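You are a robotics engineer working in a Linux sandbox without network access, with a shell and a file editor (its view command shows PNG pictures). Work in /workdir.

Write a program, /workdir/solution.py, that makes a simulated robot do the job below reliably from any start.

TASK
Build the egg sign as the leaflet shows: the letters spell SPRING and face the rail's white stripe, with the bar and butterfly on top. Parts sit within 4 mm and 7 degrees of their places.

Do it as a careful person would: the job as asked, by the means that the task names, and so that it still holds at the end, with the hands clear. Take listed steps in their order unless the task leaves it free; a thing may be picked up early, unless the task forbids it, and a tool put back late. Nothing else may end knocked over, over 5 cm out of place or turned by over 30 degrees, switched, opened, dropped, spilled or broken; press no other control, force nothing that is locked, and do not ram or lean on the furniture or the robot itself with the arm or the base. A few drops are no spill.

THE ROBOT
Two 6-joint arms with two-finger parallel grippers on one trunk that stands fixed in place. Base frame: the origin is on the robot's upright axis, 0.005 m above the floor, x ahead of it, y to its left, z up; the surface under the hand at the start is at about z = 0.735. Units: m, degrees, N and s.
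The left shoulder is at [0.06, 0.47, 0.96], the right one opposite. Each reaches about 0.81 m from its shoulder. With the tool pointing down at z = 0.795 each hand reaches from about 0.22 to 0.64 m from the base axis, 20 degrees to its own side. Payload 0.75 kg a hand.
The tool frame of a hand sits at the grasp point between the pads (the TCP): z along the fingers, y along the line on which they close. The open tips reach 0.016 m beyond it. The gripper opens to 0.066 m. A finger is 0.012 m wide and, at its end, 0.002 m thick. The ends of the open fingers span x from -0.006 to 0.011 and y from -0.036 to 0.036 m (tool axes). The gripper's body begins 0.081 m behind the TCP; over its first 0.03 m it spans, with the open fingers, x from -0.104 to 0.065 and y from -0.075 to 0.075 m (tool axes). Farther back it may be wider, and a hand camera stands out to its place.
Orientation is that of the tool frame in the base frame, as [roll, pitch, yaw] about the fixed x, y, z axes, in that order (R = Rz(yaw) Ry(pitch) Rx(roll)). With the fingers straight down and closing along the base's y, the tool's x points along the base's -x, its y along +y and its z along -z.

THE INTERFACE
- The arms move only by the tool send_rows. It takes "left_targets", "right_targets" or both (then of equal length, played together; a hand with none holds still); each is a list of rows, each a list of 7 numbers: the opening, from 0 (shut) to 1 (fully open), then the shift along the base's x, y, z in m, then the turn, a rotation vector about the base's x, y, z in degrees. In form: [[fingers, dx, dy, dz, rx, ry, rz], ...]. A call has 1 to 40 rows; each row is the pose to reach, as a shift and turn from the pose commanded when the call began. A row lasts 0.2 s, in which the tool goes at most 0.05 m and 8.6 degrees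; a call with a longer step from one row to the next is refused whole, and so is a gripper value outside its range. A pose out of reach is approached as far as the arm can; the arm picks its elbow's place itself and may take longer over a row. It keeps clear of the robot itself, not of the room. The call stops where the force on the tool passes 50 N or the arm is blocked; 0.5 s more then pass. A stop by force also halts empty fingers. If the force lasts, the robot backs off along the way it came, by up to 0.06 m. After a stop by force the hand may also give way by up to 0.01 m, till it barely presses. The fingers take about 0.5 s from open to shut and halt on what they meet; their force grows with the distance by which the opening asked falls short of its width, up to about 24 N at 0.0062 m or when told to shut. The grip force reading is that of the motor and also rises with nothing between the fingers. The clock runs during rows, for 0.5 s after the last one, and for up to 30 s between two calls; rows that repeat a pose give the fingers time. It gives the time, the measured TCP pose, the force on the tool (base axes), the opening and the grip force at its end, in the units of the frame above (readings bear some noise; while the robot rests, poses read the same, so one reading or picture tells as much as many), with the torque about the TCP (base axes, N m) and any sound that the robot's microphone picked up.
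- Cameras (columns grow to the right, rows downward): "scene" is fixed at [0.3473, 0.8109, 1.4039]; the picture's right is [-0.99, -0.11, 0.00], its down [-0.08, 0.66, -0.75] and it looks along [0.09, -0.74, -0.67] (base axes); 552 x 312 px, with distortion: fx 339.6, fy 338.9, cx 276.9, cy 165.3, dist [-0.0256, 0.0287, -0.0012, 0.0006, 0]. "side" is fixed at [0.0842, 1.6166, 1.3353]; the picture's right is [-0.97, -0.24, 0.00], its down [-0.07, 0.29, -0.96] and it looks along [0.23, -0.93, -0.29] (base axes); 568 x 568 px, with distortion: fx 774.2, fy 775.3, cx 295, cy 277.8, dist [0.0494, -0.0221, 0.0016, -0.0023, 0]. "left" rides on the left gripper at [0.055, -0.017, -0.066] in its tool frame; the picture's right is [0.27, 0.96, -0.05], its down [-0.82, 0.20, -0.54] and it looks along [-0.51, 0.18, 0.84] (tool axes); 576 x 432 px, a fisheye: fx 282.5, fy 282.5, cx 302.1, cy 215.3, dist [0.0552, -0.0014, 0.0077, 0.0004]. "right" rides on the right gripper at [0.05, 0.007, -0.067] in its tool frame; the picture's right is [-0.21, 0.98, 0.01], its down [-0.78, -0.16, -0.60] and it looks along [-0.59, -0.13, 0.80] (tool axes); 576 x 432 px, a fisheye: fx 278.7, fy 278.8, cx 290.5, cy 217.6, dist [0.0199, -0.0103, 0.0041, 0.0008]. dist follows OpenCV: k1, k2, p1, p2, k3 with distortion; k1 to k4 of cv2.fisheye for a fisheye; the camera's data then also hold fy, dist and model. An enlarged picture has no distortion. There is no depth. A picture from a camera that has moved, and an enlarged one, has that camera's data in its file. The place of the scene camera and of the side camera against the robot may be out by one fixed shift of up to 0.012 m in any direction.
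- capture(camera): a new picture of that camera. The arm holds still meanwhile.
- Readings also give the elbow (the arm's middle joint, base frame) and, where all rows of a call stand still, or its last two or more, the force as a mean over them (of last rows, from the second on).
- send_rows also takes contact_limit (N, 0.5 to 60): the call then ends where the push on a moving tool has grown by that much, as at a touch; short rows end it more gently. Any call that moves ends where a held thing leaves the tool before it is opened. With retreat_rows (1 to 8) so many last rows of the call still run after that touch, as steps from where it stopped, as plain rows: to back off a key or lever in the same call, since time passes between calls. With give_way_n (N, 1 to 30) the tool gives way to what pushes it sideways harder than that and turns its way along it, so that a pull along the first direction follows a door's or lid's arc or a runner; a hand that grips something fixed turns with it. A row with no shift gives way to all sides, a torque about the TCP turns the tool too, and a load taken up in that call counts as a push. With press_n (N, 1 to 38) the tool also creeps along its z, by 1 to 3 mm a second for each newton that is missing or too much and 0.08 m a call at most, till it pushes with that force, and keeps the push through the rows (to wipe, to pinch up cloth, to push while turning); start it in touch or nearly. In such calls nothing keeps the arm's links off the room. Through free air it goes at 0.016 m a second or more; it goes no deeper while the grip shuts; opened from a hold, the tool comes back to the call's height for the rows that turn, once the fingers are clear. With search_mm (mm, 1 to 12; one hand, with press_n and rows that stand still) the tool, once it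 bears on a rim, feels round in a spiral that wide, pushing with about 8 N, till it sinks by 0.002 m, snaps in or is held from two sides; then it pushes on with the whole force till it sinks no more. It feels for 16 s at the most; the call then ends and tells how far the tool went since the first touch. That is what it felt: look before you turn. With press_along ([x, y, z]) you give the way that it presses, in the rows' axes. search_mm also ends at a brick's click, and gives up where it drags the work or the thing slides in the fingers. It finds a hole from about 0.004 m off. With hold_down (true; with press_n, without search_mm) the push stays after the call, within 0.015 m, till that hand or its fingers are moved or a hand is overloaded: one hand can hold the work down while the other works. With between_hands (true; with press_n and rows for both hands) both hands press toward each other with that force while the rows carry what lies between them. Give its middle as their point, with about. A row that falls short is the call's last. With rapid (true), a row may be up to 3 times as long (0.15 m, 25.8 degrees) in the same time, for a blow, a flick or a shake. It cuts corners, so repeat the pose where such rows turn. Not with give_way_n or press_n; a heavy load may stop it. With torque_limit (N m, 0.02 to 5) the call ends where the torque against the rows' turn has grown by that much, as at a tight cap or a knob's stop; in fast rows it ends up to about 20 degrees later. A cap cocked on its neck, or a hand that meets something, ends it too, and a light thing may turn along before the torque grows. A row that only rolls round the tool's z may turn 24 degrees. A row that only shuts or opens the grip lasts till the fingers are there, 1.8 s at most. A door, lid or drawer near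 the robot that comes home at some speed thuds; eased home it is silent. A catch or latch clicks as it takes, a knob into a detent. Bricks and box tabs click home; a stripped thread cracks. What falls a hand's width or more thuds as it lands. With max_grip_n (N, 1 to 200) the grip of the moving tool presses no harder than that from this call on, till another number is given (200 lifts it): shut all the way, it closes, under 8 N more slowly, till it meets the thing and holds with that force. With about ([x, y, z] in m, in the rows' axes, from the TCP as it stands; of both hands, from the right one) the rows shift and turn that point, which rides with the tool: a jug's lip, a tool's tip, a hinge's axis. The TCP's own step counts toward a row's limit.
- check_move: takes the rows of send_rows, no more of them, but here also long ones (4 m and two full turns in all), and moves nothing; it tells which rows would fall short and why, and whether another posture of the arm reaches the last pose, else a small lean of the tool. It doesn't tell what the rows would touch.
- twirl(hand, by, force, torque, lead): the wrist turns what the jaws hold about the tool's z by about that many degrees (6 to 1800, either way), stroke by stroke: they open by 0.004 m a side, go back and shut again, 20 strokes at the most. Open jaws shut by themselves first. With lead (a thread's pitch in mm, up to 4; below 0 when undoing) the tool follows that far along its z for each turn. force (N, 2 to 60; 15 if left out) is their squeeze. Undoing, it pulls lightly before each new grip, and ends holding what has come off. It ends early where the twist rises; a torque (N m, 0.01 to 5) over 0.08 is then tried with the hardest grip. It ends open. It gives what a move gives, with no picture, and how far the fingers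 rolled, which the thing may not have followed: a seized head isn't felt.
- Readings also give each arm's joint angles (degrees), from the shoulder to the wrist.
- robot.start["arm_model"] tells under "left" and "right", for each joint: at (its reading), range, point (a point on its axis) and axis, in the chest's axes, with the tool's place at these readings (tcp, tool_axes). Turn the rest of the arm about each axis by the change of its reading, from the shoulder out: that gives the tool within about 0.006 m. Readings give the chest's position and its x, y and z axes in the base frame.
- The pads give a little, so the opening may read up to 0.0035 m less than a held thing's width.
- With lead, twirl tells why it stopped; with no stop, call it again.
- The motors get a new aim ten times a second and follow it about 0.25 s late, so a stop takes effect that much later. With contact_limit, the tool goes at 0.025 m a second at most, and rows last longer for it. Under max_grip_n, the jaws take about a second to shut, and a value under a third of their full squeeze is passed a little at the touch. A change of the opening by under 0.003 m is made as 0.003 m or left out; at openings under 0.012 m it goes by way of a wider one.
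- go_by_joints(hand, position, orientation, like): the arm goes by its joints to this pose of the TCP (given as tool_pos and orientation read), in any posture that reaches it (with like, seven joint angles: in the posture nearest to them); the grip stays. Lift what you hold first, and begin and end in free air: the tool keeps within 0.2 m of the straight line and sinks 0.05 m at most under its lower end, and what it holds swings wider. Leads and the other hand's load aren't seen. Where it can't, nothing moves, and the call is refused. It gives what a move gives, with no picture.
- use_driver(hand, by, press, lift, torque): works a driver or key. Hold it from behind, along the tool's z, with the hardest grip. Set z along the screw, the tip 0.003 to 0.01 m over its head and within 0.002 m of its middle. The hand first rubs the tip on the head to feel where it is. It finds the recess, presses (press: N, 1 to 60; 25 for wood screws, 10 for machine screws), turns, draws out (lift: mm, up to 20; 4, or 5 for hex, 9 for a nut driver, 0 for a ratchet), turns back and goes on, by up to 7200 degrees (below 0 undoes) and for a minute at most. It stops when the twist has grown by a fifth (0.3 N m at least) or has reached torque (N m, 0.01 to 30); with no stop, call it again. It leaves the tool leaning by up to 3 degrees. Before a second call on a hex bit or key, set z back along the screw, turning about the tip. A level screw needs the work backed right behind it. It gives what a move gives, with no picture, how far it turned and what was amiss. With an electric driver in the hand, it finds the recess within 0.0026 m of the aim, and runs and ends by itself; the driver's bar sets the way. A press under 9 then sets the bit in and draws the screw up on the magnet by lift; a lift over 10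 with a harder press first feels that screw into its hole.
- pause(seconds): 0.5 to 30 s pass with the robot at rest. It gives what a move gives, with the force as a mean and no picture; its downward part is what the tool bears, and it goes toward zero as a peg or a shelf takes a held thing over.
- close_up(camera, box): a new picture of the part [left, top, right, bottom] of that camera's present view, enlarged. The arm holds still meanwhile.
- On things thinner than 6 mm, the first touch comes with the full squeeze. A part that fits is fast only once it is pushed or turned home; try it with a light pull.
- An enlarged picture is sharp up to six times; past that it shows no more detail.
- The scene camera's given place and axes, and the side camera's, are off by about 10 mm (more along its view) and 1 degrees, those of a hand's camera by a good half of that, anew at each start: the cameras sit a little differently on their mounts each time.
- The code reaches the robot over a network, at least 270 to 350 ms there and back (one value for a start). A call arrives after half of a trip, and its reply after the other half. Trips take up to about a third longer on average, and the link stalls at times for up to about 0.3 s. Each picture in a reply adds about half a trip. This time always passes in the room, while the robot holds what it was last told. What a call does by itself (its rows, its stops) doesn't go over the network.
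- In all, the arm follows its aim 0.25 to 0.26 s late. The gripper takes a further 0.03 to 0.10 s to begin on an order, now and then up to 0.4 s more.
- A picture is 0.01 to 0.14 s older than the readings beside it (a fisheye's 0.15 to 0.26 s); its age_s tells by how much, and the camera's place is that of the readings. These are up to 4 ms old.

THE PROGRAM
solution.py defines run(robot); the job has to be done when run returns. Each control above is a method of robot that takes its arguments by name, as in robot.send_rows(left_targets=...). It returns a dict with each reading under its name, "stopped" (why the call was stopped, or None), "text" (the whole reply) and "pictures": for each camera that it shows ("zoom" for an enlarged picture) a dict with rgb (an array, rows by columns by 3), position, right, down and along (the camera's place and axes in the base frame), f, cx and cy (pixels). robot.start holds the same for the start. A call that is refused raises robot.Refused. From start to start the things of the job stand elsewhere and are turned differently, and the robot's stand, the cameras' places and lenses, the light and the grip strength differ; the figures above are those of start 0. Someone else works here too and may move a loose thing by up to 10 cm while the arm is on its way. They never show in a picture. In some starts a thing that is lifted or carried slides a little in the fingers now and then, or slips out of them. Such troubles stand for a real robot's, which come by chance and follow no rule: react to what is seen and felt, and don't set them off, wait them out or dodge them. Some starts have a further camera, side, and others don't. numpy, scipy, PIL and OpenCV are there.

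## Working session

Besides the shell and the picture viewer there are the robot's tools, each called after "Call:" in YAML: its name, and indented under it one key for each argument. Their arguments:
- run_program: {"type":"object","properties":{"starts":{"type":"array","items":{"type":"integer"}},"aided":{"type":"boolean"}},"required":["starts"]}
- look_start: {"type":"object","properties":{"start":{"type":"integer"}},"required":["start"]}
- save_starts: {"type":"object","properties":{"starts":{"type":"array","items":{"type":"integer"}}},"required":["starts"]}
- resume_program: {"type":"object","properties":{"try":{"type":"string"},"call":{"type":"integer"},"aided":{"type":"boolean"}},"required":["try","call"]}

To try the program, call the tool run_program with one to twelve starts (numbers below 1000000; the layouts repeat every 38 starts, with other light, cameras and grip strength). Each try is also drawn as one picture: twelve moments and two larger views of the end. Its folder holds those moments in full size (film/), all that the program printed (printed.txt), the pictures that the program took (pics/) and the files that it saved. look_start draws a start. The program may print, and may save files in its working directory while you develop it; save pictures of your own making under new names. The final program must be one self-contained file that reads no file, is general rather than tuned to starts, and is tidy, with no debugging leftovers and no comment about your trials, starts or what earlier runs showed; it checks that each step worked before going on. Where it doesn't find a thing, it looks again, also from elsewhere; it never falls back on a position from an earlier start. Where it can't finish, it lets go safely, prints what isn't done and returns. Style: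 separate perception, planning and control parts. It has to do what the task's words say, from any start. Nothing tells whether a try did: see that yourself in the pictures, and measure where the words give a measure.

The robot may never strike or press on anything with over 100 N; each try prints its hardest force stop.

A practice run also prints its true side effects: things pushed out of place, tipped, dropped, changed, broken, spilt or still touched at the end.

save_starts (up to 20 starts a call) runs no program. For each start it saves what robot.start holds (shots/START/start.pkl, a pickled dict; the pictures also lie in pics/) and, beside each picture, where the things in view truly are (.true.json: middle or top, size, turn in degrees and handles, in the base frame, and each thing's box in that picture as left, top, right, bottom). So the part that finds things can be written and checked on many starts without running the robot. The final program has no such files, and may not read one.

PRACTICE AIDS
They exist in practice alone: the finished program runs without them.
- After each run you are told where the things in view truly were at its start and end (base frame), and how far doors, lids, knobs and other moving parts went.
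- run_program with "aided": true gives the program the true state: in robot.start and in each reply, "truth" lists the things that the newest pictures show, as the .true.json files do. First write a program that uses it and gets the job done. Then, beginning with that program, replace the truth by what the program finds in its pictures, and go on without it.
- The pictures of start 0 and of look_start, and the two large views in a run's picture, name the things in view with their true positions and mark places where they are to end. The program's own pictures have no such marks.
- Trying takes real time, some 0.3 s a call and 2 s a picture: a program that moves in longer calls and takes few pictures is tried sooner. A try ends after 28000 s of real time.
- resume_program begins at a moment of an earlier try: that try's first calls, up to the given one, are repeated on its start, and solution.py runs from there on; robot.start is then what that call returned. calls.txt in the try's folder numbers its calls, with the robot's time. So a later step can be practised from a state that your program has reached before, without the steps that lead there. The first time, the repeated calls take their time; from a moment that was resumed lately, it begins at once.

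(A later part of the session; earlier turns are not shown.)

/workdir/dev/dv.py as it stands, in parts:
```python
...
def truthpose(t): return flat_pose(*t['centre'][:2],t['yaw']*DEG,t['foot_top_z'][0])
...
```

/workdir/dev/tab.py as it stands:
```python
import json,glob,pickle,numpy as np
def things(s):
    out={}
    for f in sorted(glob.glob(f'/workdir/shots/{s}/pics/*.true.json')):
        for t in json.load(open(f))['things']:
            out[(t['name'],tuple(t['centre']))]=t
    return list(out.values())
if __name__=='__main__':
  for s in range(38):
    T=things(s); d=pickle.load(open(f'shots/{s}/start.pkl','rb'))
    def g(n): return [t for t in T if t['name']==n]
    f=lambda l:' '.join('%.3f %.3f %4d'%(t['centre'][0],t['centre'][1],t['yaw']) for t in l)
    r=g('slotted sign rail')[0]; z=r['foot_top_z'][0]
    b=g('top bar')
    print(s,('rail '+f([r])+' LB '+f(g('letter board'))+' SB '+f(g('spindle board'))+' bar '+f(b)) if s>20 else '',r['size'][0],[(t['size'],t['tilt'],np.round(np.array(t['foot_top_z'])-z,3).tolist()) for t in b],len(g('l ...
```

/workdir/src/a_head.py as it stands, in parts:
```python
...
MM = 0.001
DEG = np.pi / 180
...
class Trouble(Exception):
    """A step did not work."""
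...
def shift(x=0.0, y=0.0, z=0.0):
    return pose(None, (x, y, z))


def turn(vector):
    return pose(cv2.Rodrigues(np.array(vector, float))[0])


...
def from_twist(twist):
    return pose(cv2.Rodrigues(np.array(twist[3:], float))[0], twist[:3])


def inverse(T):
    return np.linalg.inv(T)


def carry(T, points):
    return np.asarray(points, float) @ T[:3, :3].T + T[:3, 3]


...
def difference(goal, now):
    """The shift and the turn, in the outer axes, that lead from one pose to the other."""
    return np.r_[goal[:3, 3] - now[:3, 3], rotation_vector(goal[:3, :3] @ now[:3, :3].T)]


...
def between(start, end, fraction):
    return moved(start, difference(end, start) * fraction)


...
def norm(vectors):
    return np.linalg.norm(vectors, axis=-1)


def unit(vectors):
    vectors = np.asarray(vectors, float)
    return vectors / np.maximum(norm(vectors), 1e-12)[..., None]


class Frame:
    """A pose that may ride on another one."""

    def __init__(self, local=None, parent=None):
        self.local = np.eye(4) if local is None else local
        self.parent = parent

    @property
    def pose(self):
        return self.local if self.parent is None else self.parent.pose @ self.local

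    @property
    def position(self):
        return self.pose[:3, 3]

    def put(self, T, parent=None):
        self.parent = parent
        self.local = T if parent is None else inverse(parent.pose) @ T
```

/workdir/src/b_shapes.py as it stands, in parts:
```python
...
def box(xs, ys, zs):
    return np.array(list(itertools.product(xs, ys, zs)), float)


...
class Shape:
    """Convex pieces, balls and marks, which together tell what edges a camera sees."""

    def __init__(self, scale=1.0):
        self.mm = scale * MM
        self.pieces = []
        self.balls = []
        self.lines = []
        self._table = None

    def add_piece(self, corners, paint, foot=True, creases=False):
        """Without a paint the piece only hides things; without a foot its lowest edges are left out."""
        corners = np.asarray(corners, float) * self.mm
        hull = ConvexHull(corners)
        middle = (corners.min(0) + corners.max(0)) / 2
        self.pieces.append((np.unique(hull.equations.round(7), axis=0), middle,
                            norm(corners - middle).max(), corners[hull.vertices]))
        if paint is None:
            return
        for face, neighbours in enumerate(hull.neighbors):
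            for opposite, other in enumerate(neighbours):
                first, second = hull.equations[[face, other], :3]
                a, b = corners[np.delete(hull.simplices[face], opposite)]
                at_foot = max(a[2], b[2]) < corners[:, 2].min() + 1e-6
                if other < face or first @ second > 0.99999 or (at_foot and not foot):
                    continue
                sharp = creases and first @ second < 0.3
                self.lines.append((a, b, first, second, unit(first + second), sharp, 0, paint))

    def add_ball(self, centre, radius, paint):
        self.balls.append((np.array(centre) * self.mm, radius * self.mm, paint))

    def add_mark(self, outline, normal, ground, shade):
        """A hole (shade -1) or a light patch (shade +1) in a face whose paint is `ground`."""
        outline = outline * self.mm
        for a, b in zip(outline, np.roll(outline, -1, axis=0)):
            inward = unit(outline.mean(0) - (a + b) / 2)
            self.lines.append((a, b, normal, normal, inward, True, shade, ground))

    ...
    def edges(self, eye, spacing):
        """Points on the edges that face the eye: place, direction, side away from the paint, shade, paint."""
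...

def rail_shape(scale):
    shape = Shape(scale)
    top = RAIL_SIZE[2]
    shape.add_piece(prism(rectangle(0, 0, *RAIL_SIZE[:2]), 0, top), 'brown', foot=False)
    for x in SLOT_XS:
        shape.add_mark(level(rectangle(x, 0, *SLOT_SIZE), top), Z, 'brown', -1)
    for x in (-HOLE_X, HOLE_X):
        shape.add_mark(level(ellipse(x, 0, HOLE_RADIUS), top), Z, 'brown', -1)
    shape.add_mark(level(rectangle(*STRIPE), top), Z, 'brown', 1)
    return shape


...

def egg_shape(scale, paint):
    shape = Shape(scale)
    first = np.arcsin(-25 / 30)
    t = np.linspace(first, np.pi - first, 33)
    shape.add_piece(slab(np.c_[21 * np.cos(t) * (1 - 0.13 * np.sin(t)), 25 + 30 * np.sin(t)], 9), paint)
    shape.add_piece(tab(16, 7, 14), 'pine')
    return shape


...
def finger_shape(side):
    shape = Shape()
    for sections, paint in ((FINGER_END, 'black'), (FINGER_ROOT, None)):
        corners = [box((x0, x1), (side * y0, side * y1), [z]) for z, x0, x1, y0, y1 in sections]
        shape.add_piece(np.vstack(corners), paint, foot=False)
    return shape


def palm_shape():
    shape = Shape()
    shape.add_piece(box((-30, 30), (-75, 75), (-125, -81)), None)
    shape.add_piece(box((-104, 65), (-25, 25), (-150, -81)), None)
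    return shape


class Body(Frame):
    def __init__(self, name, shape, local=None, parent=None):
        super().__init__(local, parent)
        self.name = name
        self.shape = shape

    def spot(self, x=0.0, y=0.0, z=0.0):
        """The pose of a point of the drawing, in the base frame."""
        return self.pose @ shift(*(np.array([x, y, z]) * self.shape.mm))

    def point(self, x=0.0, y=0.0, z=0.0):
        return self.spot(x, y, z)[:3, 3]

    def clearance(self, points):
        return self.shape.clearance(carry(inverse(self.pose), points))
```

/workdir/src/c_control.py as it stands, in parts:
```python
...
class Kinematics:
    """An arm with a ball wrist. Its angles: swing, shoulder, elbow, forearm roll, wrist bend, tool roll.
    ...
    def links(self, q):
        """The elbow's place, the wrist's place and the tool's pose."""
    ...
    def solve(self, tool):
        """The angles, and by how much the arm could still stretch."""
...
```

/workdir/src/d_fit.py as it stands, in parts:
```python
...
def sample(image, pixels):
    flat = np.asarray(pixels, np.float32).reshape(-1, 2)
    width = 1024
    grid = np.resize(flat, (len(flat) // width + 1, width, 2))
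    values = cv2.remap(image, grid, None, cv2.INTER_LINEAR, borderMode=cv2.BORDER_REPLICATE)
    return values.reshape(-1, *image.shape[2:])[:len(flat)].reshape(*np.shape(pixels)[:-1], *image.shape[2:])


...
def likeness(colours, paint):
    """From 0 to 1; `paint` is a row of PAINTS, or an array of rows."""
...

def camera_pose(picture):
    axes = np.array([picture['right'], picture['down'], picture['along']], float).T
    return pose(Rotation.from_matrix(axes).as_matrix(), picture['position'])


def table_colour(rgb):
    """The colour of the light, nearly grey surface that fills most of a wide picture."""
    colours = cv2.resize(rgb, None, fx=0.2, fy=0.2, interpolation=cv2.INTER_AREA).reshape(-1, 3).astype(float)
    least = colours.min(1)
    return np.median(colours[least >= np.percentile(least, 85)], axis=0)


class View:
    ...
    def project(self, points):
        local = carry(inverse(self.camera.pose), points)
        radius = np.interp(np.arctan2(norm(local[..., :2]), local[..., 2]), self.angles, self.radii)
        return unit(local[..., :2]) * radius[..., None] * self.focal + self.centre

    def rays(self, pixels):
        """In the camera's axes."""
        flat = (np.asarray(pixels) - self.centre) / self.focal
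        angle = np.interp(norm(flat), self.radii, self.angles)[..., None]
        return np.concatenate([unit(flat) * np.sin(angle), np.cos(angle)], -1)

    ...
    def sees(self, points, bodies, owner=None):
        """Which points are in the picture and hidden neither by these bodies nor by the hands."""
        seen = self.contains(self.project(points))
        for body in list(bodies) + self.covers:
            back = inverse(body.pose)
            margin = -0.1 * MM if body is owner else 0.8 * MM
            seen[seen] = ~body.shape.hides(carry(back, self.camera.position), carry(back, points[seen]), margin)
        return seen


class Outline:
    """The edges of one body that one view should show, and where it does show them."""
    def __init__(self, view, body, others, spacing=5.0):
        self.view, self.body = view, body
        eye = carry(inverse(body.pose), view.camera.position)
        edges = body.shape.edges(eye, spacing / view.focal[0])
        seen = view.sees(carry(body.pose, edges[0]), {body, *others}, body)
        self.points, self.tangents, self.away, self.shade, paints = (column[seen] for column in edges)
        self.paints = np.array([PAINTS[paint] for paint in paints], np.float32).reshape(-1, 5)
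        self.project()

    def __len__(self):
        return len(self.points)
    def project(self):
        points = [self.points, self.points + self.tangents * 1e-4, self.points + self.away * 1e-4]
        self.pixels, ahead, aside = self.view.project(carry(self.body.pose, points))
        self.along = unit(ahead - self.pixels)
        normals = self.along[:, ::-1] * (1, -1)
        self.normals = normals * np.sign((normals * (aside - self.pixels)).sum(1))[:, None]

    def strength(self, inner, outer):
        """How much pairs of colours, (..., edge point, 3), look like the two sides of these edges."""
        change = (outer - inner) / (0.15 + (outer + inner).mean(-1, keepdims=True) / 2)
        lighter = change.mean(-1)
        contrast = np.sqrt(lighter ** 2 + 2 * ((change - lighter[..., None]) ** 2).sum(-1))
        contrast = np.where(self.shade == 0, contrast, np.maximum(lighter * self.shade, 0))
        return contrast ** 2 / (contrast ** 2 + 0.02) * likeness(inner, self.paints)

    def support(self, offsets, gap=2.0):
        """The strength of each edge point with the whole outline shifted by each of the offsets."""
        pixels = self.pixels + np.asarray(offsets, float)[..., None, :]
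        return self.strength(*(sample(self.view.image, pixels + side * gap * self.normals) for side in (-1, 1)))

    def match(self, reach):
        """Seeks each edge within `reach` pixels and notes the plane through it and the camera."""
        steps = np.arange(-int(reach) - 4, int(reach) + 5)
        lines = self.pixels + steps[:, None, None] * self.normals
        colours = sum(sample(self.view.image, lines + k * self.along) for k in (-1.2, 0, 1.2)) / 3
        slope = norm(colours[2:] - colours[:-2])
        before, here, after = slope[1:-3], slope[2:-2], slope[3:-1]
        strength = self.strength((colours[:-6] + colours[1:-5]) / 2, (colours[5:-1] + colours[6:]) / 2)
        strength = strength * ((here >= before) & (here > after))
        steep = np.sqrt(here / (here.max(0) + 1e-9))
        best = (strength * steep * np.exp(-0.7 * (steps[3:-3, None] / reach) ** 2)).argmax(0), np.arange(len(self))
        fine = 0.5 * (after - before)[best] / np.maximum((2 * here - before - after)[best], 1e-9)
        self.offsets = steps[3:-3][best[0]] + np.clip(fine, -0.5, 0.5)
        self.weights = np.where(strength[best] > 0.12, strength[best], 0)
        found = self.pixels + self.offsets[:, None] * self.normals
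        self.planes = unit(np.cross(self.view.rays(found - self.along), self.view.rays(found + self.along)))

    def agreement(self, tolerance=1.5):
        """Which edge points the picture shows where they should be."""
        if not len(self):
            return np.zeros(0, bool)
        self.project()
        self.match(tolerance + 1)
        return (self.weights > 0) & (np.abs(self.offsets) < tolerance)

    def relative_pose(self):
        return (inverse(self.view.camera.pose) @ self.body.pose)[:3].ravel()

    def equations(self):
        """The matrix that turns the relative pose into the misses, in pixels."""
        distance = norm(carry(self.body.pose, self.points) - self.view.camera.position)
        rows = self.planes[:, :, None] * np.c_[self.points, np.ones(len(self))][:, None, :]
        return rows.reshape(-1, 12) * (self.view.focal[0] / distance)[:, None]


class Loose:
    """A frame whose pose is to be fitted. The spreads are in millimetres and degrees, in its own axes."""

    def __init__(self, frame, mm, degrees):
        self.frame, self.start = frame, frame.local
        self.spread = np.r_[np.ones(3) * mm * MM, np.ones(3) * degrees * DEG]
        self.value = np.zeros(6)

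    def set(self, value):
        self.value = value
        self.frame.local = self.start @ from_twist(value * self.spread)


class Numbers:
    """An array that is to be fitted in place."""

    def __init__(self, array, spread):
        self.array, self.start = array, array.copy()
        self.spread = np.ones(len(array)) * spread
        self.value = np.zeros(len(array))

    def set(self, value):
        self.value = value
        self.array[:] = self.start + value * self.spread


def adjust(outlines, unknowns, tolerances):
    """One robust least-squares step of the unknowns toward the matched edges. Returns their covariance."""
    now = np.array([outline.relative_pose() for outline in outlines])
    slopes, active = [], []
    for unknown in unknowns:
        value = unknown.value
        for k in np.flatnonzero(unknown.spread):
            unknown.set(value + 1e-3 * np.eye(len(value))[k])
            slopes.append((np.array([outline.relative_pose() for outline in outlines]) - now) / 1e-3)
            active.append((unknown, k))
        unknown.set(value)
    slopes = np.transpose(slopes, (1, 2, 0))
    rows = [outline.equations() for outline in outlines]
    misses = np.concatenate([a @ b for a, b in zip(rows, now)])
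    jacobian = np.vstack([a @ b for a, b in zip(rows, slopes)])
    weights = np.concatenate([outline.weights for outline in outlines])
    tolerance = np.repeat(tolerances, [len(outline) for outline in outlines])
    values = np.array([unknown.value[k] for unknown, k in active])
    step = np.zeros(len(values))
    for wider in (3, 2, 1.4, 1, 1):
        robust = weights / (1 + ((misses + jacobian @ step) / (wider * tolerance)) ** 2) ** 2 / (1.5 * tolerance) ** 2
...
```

```bash
cd /workdir; df -h . | tail -1; python3 - <<'E'
import re
p='src/a_head.py'; s=open(p).read()
s=s[:s.index('class Frame')]+'''class Numbers:
    """An array that perception may adjust."""

    def __init__(self, values):
        self.state = np.array(values, float)

    def step_from(self, state, step):
        self.state = state + step


class Frame:
    """A pose that perception may adjust. Its state is relative to the parent on which it rides."""

    def __init__(self, state=None, parent=None):
        self.state = np.eye(4) if state is None else state
        self.parent = parent

    @property
    def pose(self):
        return self.state if self.parent is None else self.parent.pose @ self.state

    @property
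    def position(self):
        return self.pose[:3, 3]

    def put(self, T, parent=None):
        self.parent = parent
        self.state = T if parent is None else inverse(parent.pose) @ T

    def step_from(self, state, step):
        self.state = state @ from_twist(step)

'''
open(p,'w').write(s)

p='src/b_shapes.py'; s=open(p).read()
s=s.replace("def __init__(self, scale=1.0):\n        self.mm = scale * MM\n","def __init__(self):\n").replace("Shape(scale)","Shape()").replace("_shape(scale, ","_shape(").replace("_shape(scale)","_shape()")
s=s.replace("np.asarray(corners, float) * self.mm","np.asarray(corners, float)").replace("(np.array(centre) * self.mm, radius * self.mm, paint)","(np.array(centre, float), radius, paint)").replace("        outline = outline * self.mm\n","").replace("round(7)","round(5)")
s=s[:s.index('class Body')]+'''def camera_shape():
    shape = Shape()
    shape.add_piece(box((-11, 11), (-11, 11), (-24, -2)), None)
    return shape


TRUE_SIZE = Numbers([1.0])


class Body(Frame):
    def __init__(self, name, shape, scale=TRUE_SIZE, state=None, parent=None):
        super().__init__(state, parent)
        self.name, self.shape, self.scale = name, shape, scale

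    @property
    def mm(self):
        """The length of one millimetre of the drawing."""
        return self.scale.state[0] * MM

    @property
    def drawing(self):
        """Carries points of the drawing into the base frame."""
        return self.pose * [self.mm, self.mm, self.mm, 1]

    def point(self, x=0.0, y=0.0, z=0.0):
        return carry(self.drawing, (x, y, z))

    def clearance(self, points):
        return self.shape.clearance(carry(inverse(self.drawing), points)) * self.mm


class Seat:
    """A place on a body at which a part can stand."""

    def __init__(self, body, place):
        self.body, self.place = body, np.array(place, float)

    @property
    def pose(self):
        return self.body.pose @ shift(*(self.place * self.body.mm))

'''
open(p,'w').write(s)

p='src/d_fit.py'; s=open(p).read()
s=s.replace("back = inverse(body.pose)","back = inverse(body.drawing)").replace("margin = -0.1 * MM if body is owner else 0.8 * MM","margin = -0.1 if body is owner else 0.8")
s=s.replace("for body in list(bodies) + self.covers:","for body in dict.fromkeys([*bodies, *self.covers]):").replace("{body, *others}","[body, *others]")
s=s.replace("carry(inverse(body.pose), view.camera","carry(inverse(body.drawing), view.camera").replace("carry(body.pose, edges[0])","carry(body.drawing, edges[0])").replace("self.body.pose","self.body.drawing").replace("* 1e-4","* 0.1")
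s=s[:s.index('    def support(')]+'''    def note(self, pixels, along, weights):
        """Keeps where the edges were found, as the planes through them and the camera."""
        self.planes = unit(np.cross(self.view.rays(pixels - along), self.view.rays(pixels + along)))
        self.weights = weights

    def locate(self, reach):
        """Seeks the outline as a whole, shifted by up to `reach` pixels and turned a little."""
        step = max(1.5, reach / 15)
        steps = np.arange(-(reach // step), reach // step + 1) * step
        offsets = np.stack(np.meshgrid(steps, steps), -1).reshape(-1, 2)
        offsets = offsets[norm(offsets) <= reach]
        some = slice(None, None, len(self) // 90 + 1)
        middle = self.pixels.mean(0)
        most = 0.6 * reach / self.view.focal[0]
        count = int(most * norm(self.pixels - middle).mean() / step / 1.5 + 0.5)
        options = []
        for angle in np.arange(-count, count + 1) * most / (count + 0.5):
            rotation = turn(Z * angle)[:2, :2].T
            pixels = (self.pixels - middle) @ rotation + middle
            gap = max(2.0, 0.8 * step) * self.normals[some]
            sides = [sample(self.view.image, pixels[some] + offsets[:, None] + side * gap) for side in (-1, 1)]
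            score = self.strength(*sides, some).mean(1) * (1 - 0.2 * (norm(offsets) / reach) ** 2)
            options.append((score.max(), pixels + offsets[score.argmax()], self.along @ rotation))
        score, pixels, along = max(options, key=lambda option: option[0])
        self.note(pixels, along, np.full(len(self), score ** 2))

'''+s[s.index('    def match('):s.index('class Loose')]
s=s.replace("def strength(self, inner, outer):","def strength(self, inner, outer, some=slice(None)):").replace("np.where(self.shade == 0, contrast, np.maximum(lighter * self.shade, 0))","np.where(self.shade[some] == 0, contrast, np.maximum(lighter * self.shade[some], 0))").replace("likeness(inner, self.paints)","likeness(inner, self.paints[some])")
s=s.replace('"""Seeks each edge within `reach` pixels and notes the plane through it and the camera."""','"""Seeks each edge point by itself, within `reach` pixels."""')
s=s[:s.index("        self.weights = np.where(strength[best]")]+'''        weights = np.where(strength[best] > 0.12, strength[best], 0)
        self.note(self.pixels + self.offsets[:, None] * self.normals, self.along, weights)

'''+s[s.index("    def agreement(self"):]
s+='''class Belief:
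    """All that perception estimates (calibration, scale, poses), with its joint covariance.
    Each fit to new pictures is one step of an iterated Kalman filter."""

    def __init__(self):
        self.sizes = {}
        self.covariance = np.zeros((0, 0))

    def places(self):
        ends = np.cumsum(list(self.sizes.values()))
        return {unknown: np.arange(end - size, end) for (unknown, size), end in zip(self.sizes.items(), ends)}

    def drop(self, unknown):
        if unknown in self.sizes:
            place = self.places()[unknown]
            self.covariance = np.delete(np.delete(self.covariance, place, 0), place, 1)
            del self.sizes[unknown]

    def doubt(self, unknown, spread):
        """Adds to the uncertainty of something, or begins to estimate it."""
        if unknown not in self.sizes:
            self.sizes[unknown] = len(spread)
            self.covariance = np.pad(self.covariance, (0, len(spread)))
        more = np.zeros(len(self.covariance))
        more[self.places()[unknown]] = np.square(spread)
        self.covariance = self.covariance + np.diag(more)

    def renew(self, unknown, spread):
        self.drop(unknown)
        self.doubt(unknown, spread)

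    def spread(self, unknown):
        return np.sqrt(np.maximum(self.covariance.diagonal()[self.places()[unknown]], 0))

    def snapshot(self):
        return {unknown: unknown.state for unknown in self.sizes}, dict(self.sizes), self.covariance

    def restore(self, snapshot):
        for unknown, state in snapshot[0].items():
            unknown.state = state
        self.sizes, self.covariance = dict(snapshot[1]), snapshot[2]

    def slopes(self, outlines):
        """How the outlines' relative poses change with each estimated number."""
        def relative_poses(unknown, step):
            state = unknown.state
            unknown.step_from(state, step)
            result = np.array([outline.relative_pose() for outline in touched])
            unknown.state = state
            return result

        now = np.array([outline.relative_pose() for outline in outlines])
        slopes = np.zeros((len(outlines), 12, len(self.covariance)))
        for unknown, place in self.places().items():
            touched = outlines
            changed = np.flatnonzero(norm(relative_poses(unknown, np.full(len(place), 1e-3)) - now) > 1e-10)
            touched = [outlines[k] for k in changed]
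            for column, step in zip(place, 1e-5 * np.eye(len(place)) if touched else []):
                slopes[changed, :, column] = (relative_poses(unknown, step) - now[changed]) / 1e-5
        return slopes


class Fit:
    """Moves a belief so that each body lies on its edges in its view."""

    def __init__(self, belief, pairs, others):
        self.belief, self.pairs, self.others = belief, pairs, others
        self.start = belief.snapshot()[0]
        variances, axes = np.linalg.eigh(belief.covariance)
        self.root = axes * np.sqrt(np.maximum(variances, 0))
        self.values = np.zeros(len(variances))
        self.normal = np.eye(len(variances))
        self.outlines = {}

    def run(self):
        if not self.draw():
            return self
        reach = self.reaches()
        rough = {pair: max(2.0, min(reach[pair], 110) / 12) for pair, outline in self.outlines.items()
                 if reach[pair] > 7 and len(outline) >= 25}
        for pair in rough:
            self.outlines[pair].locate(min(reach[pair], 110))
        if rough:
            self.adjust(rough)
            self.adjust(rough)
            if not self.draw():
                return self
        reach = {pair: np.clip(pixels + 2 * rough.get(pair, 0), 4, 22) for pair, pixels in self.reaches().items()}
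        for stage in range(6):
            if stage == 3 and not self.draw():
                break
            reach = {pair: max(2.5, reach.get(pair, 4) * (0.6 if stage else 1)) for pair in self.outlines}
            for pair, outline in self.outlines.items():
                outline.project()
                outline.match(reach[pair])
            self.adjust({pair: max(0.4 * pixels, self.outlines[pair].blur) for pair, pixels in reach.items()})
        self.belief.covariance = self.root @ np.linalg.solve(self.normal, self.root.T)
        return self

    def draw(self):
        outlines = {pair: Outline(*pair, self.others) for pair in self.pairs}
        self.outlines = {pair: outline for pair, outline in outlines.items() if len(outline) > 3}
        if self.outlines:
            self.slopes = dict(zip(self.outlines, self.belief.slopes(list(self.outlines.values())) @ self.root))
        return bool(self.outlines)

    def reaches(self):
        """How many pixels from where it is expected each outline may lie."""
        root = np.linalg.cholesky(inverse(self.normal))
        result = {}
        for pair, outline in self.outlines.items():
            outline.note(outline.pixels, outline.along, None)
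            result[pair] = 2.5 * np.percentile(norm(outline.equations() @ (self.slopes[pair] @ root)), 85)
        return result

    def adjust(self, tolerances):
        """One robust least-squares step toward the edges that were found."""
        outlines = [self.outlines[pair] for pair in tolerances]
        rows = [outline.equations() for outline in outlines]
        misses = [row @ outline.relative_pose() for row, outline in zip(rows, outlines)]
        step = np.zeros(len(self.values))
        for wider in (30, 8, 3, 1.5, 1, 1):
            self.normal, pull = np.eye(len(step)), self.values.copy()
            for (pair, tolerance), outline, row, miss in zip(tolerances.items(), outlines, rows, misses):
                slope = self.slopes[pair]
                left = (miss + row @ (slope @ step)) / (wider * tolerance)
                weighted = row.T * (outline.weights / (1 + left ** 2) ** 2 / (1.5 * tolerance) ** 2)
                self.normal += slope.T @ (weighted @ row) @ slope
                pull += slope.T @ (weighted @ miss)
            step = -np.linalg.solve(self.normal, pull)
        self.values += step
        change = self.root @ self.values
        for unknown, place in self.belief.places().items():
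            unknown.step_from(self.start[unknown], change[place])

    def agreement(self, body, view=None):
        """The share of a body's edge points that are where they should be, and how many were looked at."""
        hits = [outline.agreement() for (seen_in, seen), outline in self.outlines.items()
                if seen is body and view in (None, seen_in)]
        count = sum(map(len, hits))
        return sum(map(np.sum, hits)) / max(count, 1), count

'''
s=s.replace('''    def agreement(self, tolerance=1.5):
        """Which edge points the picture shows where they should be."""
        if not len(self):
            return np.zeros(0, bool)
''','''    def agreement(self):
        """Which edge points the picture shows where they should be."""
        tolerance = 1.5 * self.blur
''')
s=s.replace('''        self.project()

    def __len__''','''        distance = norm(self.points - eye).mean() if len(self) else np.inf
        self.blur = max(1.0, 0.25 * view.focal[0] / distance)
        self.project()

    def __len__''')
open(p,'w').write(s)
E
cat >> src/c_control.py <<'E'

FULL_OPENING = 66 * MM
FINGERS = {side: finger_shape(side) for side in (-1, 1)}
PALM = palm_shape()
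CAMERA = camera_shape()


def camera_pose(picture):
    axes = np.array([picture['right'], picture['down'], picture['along']], float).T
    return pose(Rotation.from_matrix(axes).as_matrix(), picture['position'])


class Stance(Frame):
    """Where the tool truly is at one reading of the joints; its state takes up the reading's noise."""

    def __init__(self, arm):
        super().__init__()
        self.arm, self.angles, self.opening = arm, arm.angles, arm.opening
        self.load = arm.load(self.angles)
        self.camera = Rider(arm.mount, self)
        self.fingers = [Body('finger', shape, state=shift(y=side * self.opening / 2), parent=self)
                        for side, shape in FINGERS.items()]
        self.bodies = self.fingers + [Body('palm', PALM, parent=self), Body('camera', CAMERA, parent=self.camera)]
        self._errors = None

    @property
    def pose(self):
        errors = self.arm.errors.state
        if errors is not self._errors:
            self._errors = errors
            self._tool = self.arm.kinematics.tool(self.angles + errors[:6] + errors[6:] * self.load)
        return self._tool @ self.state


class Rider(Frame):
    """A shared frame, such as a camera's mount, riding on one stance."""

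    def __init__(self, frame, parent):
        super().__init__(None, parent)
        self.frame = frame

    @property
    def pose(self):
        return self.parent.pose @ self.frame.state


class Arm:
    """Moves one arm. Goals are true poses: `errors` holds each joint's offset and sag against its reading,
    which perception estimates. Each joint sticks within a band round its command; the band's two ends are
    learnt from the moves and added to the commands."""

    STICKING = np.array([0.35, 0.75, 0.25, 0.2, 0.15, 0.3]) * DEG
    SCATTER = np.array([0.07, 0.12, 0.10, 0.12, 0.15, 0.13]) * DEG

    def __init__(self, robot, side):
        start = robot.start
        self.robot, self.side = robot, side
        self.sign = 1 if side == 'left' else -1
        chest = pose(np.transpose(start['chest axes']), start['chest position'])
        self.kinematics = Kinematics(start['arm_model'][side], chest)
        self.errors = Numbers(np.zeros(12))
        self.mount = Frame(inverse(self.read_pose(start)) @ camera_pose(start['pictures'][side]))
        self.tool = Frame()
        self.angles = self.opening = None
        self.take_reading(start)
        self.command = self.angles
        self.fingers = min(self.opening / FULL_OPENING, 1.0)
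        self.lag = np.array([self.STICKING, -self.STICKING])
        self.heading = np.zeros(6)
        self.other = None
        self.held = None

    # ---- readings

    def read_pose(self, reply):
        rotation = Rotation.from_euler('xyz', reply[self.side + '_orientation'], degrees=True)
        return pose(rotation.as_matrix(), reply[self.side + '_tool_pos'])

    def take_reading(self, reply):
        self.angles = self.kinematics.solve(self.read_pose(reply))[0]
        self.opening = reply[self.side + '_opening']
        self.tool.parent = Stance(self)

    @property
    def stance(self):
        return self.tool.parent

    def load(self, q):
        """The pull of gravity on each joint, as a share of its greatest."""
        elbow, wrist, tool = self.kinematics.links(q)
        origins = np.array([wrist, self.kinematics.shoulder, elbow, wrist, wrist, wrist])
        moments = -np.cross(self.kinematics.axes(q), wrist + 0.08 * tool[:3, 2] - origins)[:, 2]
        return moments / [1, 0.6, 0.38, 0.08, 0.08, 1]

    def true_angles(self):
        return self.angles + self.errors.state[:6] + self.errors.state[6:] * self.stance.load

    def as_read(self, true):
        read = true - self.errors.state[:6]
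        return read - self.errors.state[6:] * self.load(read)

    def spare_reach(self, tool):
        """How much farther the arm could stretch at these true poses; negative where they can't be had."""
        q, spare = self.kinematics.solve(tool)
        q = q - self.errors.state[:6]
        inside = ((q > self.kinematics.low + 3 * DEG) & (q < self.kinematics.high - 3 * DEG)).all(-1)
        return np.where(inside | (spare < 2 * MM), spare - 2 * MM, -1.0)

    # ---- rows

    def send(self, commands, fingers=None):
        """Plays joint commands, one to a row."""
        self.fingers = self.fingers if fingers is None else float(np.clip(fingers, 0, 1))
        commands = np.clip(commands, np.maximum(self.kinematics.low, [-9, -9, 6 * DEG, -9, -9, -9]),
                           self.kinematics.high - 0.5 * DEG)
        while len(commands):
            origin = self.kinematics.tool(self.command)
            steps = np.array([difference(T, origin) for T in self.kinematics.tool(commands[:40])])
            count = int(np.argmax(np.r_[norm(steps[:, 3:]) > 140 * DEG, True]))
            rows = np.c_[np.full(count, self.fingers), steps[:count, :3], steps[:count, 3:] / DEG]
            reply = self.robot.send_rows(**{self.side + '_targets': rows.tolist()})
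            self.command, commands = commands[count - 1], commands[count:]
            self.take_reading(reply)
            self.other.take_reading(reply)
            if reply['stopped'] or np.abs(self.command - self.angles).max() > 12 * DEG:
                self.command = self.angles
                raise Trouble('the %s arm was stopped: %s' % (self.side, reply['stopped'] or 'it fell short'))

    def follow(self, path, learn=0.0):
        """Leads the joints' readings along a path, with the sticking made up for."""
        commands, farthest = [], self.angles
        heading, lag = np.zeros(6), self.angles - self.command
        for q in path:
            turns = (np.abs(q - farthest) > 0.03 * DEG) & (np.sign(q - farthest) != heading)
            heading = np.where(turns, np.sign(q - farthest), heading)
            farthest = np.where((q - farthest) * heading > 0, q, farthest)
            lag = np.select([heading < 0, heading > 0], self.lag, lag)
            commands.append(q - lag)
        self.send(np.array(commands))
        surprise = learn * np.where(heading == 0, 0, self.angles - path[-1])
        self.lag += np.where([heading < 0, heading > 0], surprise, 0.8 * surprise)
        width = np.clip((self.lag[0] - self.lag[1]) / 2, 0.4 * self.STICKING, 1.7 * self.STICKING)
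        self.lag = self.lag.mean(0) + [width, -width]
        self.heading = np.where(heading == 0, self.heading, heading)

    def glide(self, waypoints, speed=1.0, learn=0.4):
        """Goes through waypoints, given as true joint angles, easing in and out."""
        points = np.array([self.angles] + [self.as_read(q) for q in waypoints])
        tools = self.kinematics.tool(points)
        steps = np.array([difference(b, a) for a, b in zip(tools, tools[1:])])
        work = np.max([norm(steps[:, :3]) / (0.035 * speed), norm(steps[:, 3:]) / (7 * DEG * min(2 * speed, 1)),
                       np.abs(np.diff(points, axis=0)).max(1) / (9 * DEG)], axis=0)
        work = np.r_[0, np.cumsum(work + 1e-6)]
        ramp = int(np.clip(2 + 1.5 * np.sqrt(work[-1]), 2, 5))
        count = int(np.ceil(work[-1])) + ramp
        pace = np.minimum(np.minimum(np.arange(1, count + 1) / 3, (np.arange(count, 0, -1) / (ramp + 1)) ** 1.5), 1)
        while pace.sum() < work[-1]:
            pace = np.insert(pace, pace.argmax(), 1)
        done = np.cumsum(pace) / pace.sum() * work[-1]
        self.follow(np.array([np.interp(done, work, column) for column in points.T]).T, learn)

    # ---- moves of the tool

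    def joint_path(self, tools):
        q, spare = self.kinematics.solve(np.array(tools))
        if spare.min() < 0 or np.abs(np.diff(np.r_[[self.true_angles()], q], axis=0)).max() > 60 * DEG:
            raise Trouble('the %s arm cannot reach there' % self.side)
        return q

    def move_straight(self, *goals, speed=0.3, learn=0.5):
        tools = [self.tool.pose]
        for goal in goals:
            start = tools[-1]
            step = difference(goal, start)
            count = int(max(norm(step[:3]) / (8 * MM), norm(step[3:]) / (4 * DEG))) + 1
            tools += [between(start, goal, k / count) for k in range(1, count + 1)]
        self.glide(self.joint_path(tools[1:]), speed, learn)

    def miss(self, goal, point):
        """How far a point of the tool frame and the tool's turn are from where the goal has them."""
        return np.r_[carry(goal, point) - carry(self.tool.pose, point), difference(goal, self.tool.pose)[3:]]

    def trim(self, goal, point, weights):
        """One small step toward the goal, by just those joints whose move gains more than their scatter costs."""
        q = self.true_angles()
        elbow, wrist, tool = self.kinematics.links(q)
        axes = self.kinematics.axes(q)
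        origins = np.array([self.kinematics.shoulder] * 2 + [elbow] + [wrist] * 3)
        effect = np.c_[np.cross(axes, carry(tool, point) - origins), axes].T * weights[:, None]
        miss = self.miss(goal, point) * weights
        options = []
        for used in itertools.product((0, 1), repeat=6):
            some = effect * used
            step = np.linalg.solve(some.T @ some + np.eye(6) / (4 * DEG) ** 2, some.T @ miss)
            scatter = self.SCATTER * np.where(np.sign(step) == self.heading, 0.7, 1.1)
            options.append((norm(miss - effect @ step) ** 2 + ((some * scatter) ** 2).sum(), step))
        step = min(options[1:], key=lambda option: option[0])[1]
        self.follow([self.angles + step * share for share in (0.3, 0.7, 0.93, 1)], learn=0.6)

    def settle(self, goal, point=(0, 0, 0), mm=(1, 1, 1.5), degrees=1.0, tries=6):
        """Trims until the point is within about these tolerances. Tells whether it is."""
        weights = 1 / np.r_[np.ones(3) * mm * MM, np.ones(3) * degrees * DEG]
        for _ in range(tries):
            if np.abs(self.miss(goal, point) * weights).max() < 1:
                return True
            self.trim(goal, point, weights)
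        return np.abs(self.miss(goal, point) * weights).max() < 1

    def relax(self):
        """Takes the push out of the arm where it stands."""
        rest = self.angles - np.clip(self.angles - self.command, *(0.7 * self.lag + 0.3 * self.lag[::-1])[::-1])
        self.send(np.linspace(self.command, rest, 3)[1:])

    def set_fingers(self, opening):
        self.send(np.array([self.command] * 3), opening / FULL_OPENING)

E
python3 - <<'E'
p='/workdir/src/d_fit.py'; s=open(p).read()
s=s[:s.index('def camera_pose')]+s[s.index('def table_colour'):]
open(p,'w').write(s)
E
cd dev; python3 - <<'E'
from dv import *
A={}
for s in range(38):
    T=things(s); g=lambda n:[t for t in T if t['name']==n]; sc=g('slotted sign rail')[0]['size'][0]/.34
    for b,ns in(('letter board',['letter egg']),('spindle board',['beaded spindle','wooden butterfly'])):
        for B in g(b):
            A.setdefault(b,[]).append(np.array(B['size'])/sc/MM)
            for n in ns:
                for t in g(n):
                    p=carry(inverse(truthpose(B)),[*t['centre'][:2],t['foot_top_z'][0]])/sc/MM; A.setdefault((n,round(p[0]/74),round(p[1]/60)),[]).append(p); A.setdefault(n,[]).append(np.array(t['size'])/sc/MM)
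    for n in('top bar','slotted sign rail'): A.setdefault(n,[]).append(np.array(g(n)[0]['size'])/sc/MM)
for k,v in A.items(): print(k,len(v),np.mean(v,0).round(1),np.std(v,0).round(1))
E
```

```text
/dev/vda        252G  2.2G   79G   3% /
letter board 37 [220.  270.   25.1] [0.3 0.3 0.3]
('letter egg', -1, 1) 37 [-74.2  50.   11.2] [0.4 0.5 0.4]
letter egg 222 [42.   8.9 69.1] [0.3 0.3 0.3]
('letter egg', -1, -1) 37 [-74.1 -69.9  11.2] [0.5 0.4 0.4]
('letter egg', 1, -1) 37 [ 73.8 -70.   11.2] [0.6 0.5 0.4]
('letter egg', 0, 1) 37 [-0.2 50.1 11.2] [0.4 0.4 0.4]
('letter egg', 0, -1) 37 [ -0.1 -70.   11.2] [0.5 0.4 0.4]
('letter egg', 1, 1) 37 [73.9 50.  11.2] [0.5 0.6 0.4]
spindle board 37 [140.  349.9  31. ] [0.3 0.4 0.3]
('beaded spindle', 0, -2) 37 [  35.  -109.9   11.1] [0.6 0.5 0.4]
beaded spindle 74 [ 16.  16. 128.] [0.3 0.3 0.3]
('beaded spindle', 0, 0) 37 [ 35.  -19.9  11.1] [0.4 0.4 0.4]
('wooden butterfly', 0, 1) 37 [35.  80.1 21. ] [0.7 0.4 0.4]
wooden butterfly 37 [57.1  8.  56.8] [0.3 0.3 0.3]
top bar 38 [335.9  24.1  14. ] [0.4 0.3 0.3]
slotted sign rail 38 [340.   75.1  26.1] [0.  0.3 0.3]
```

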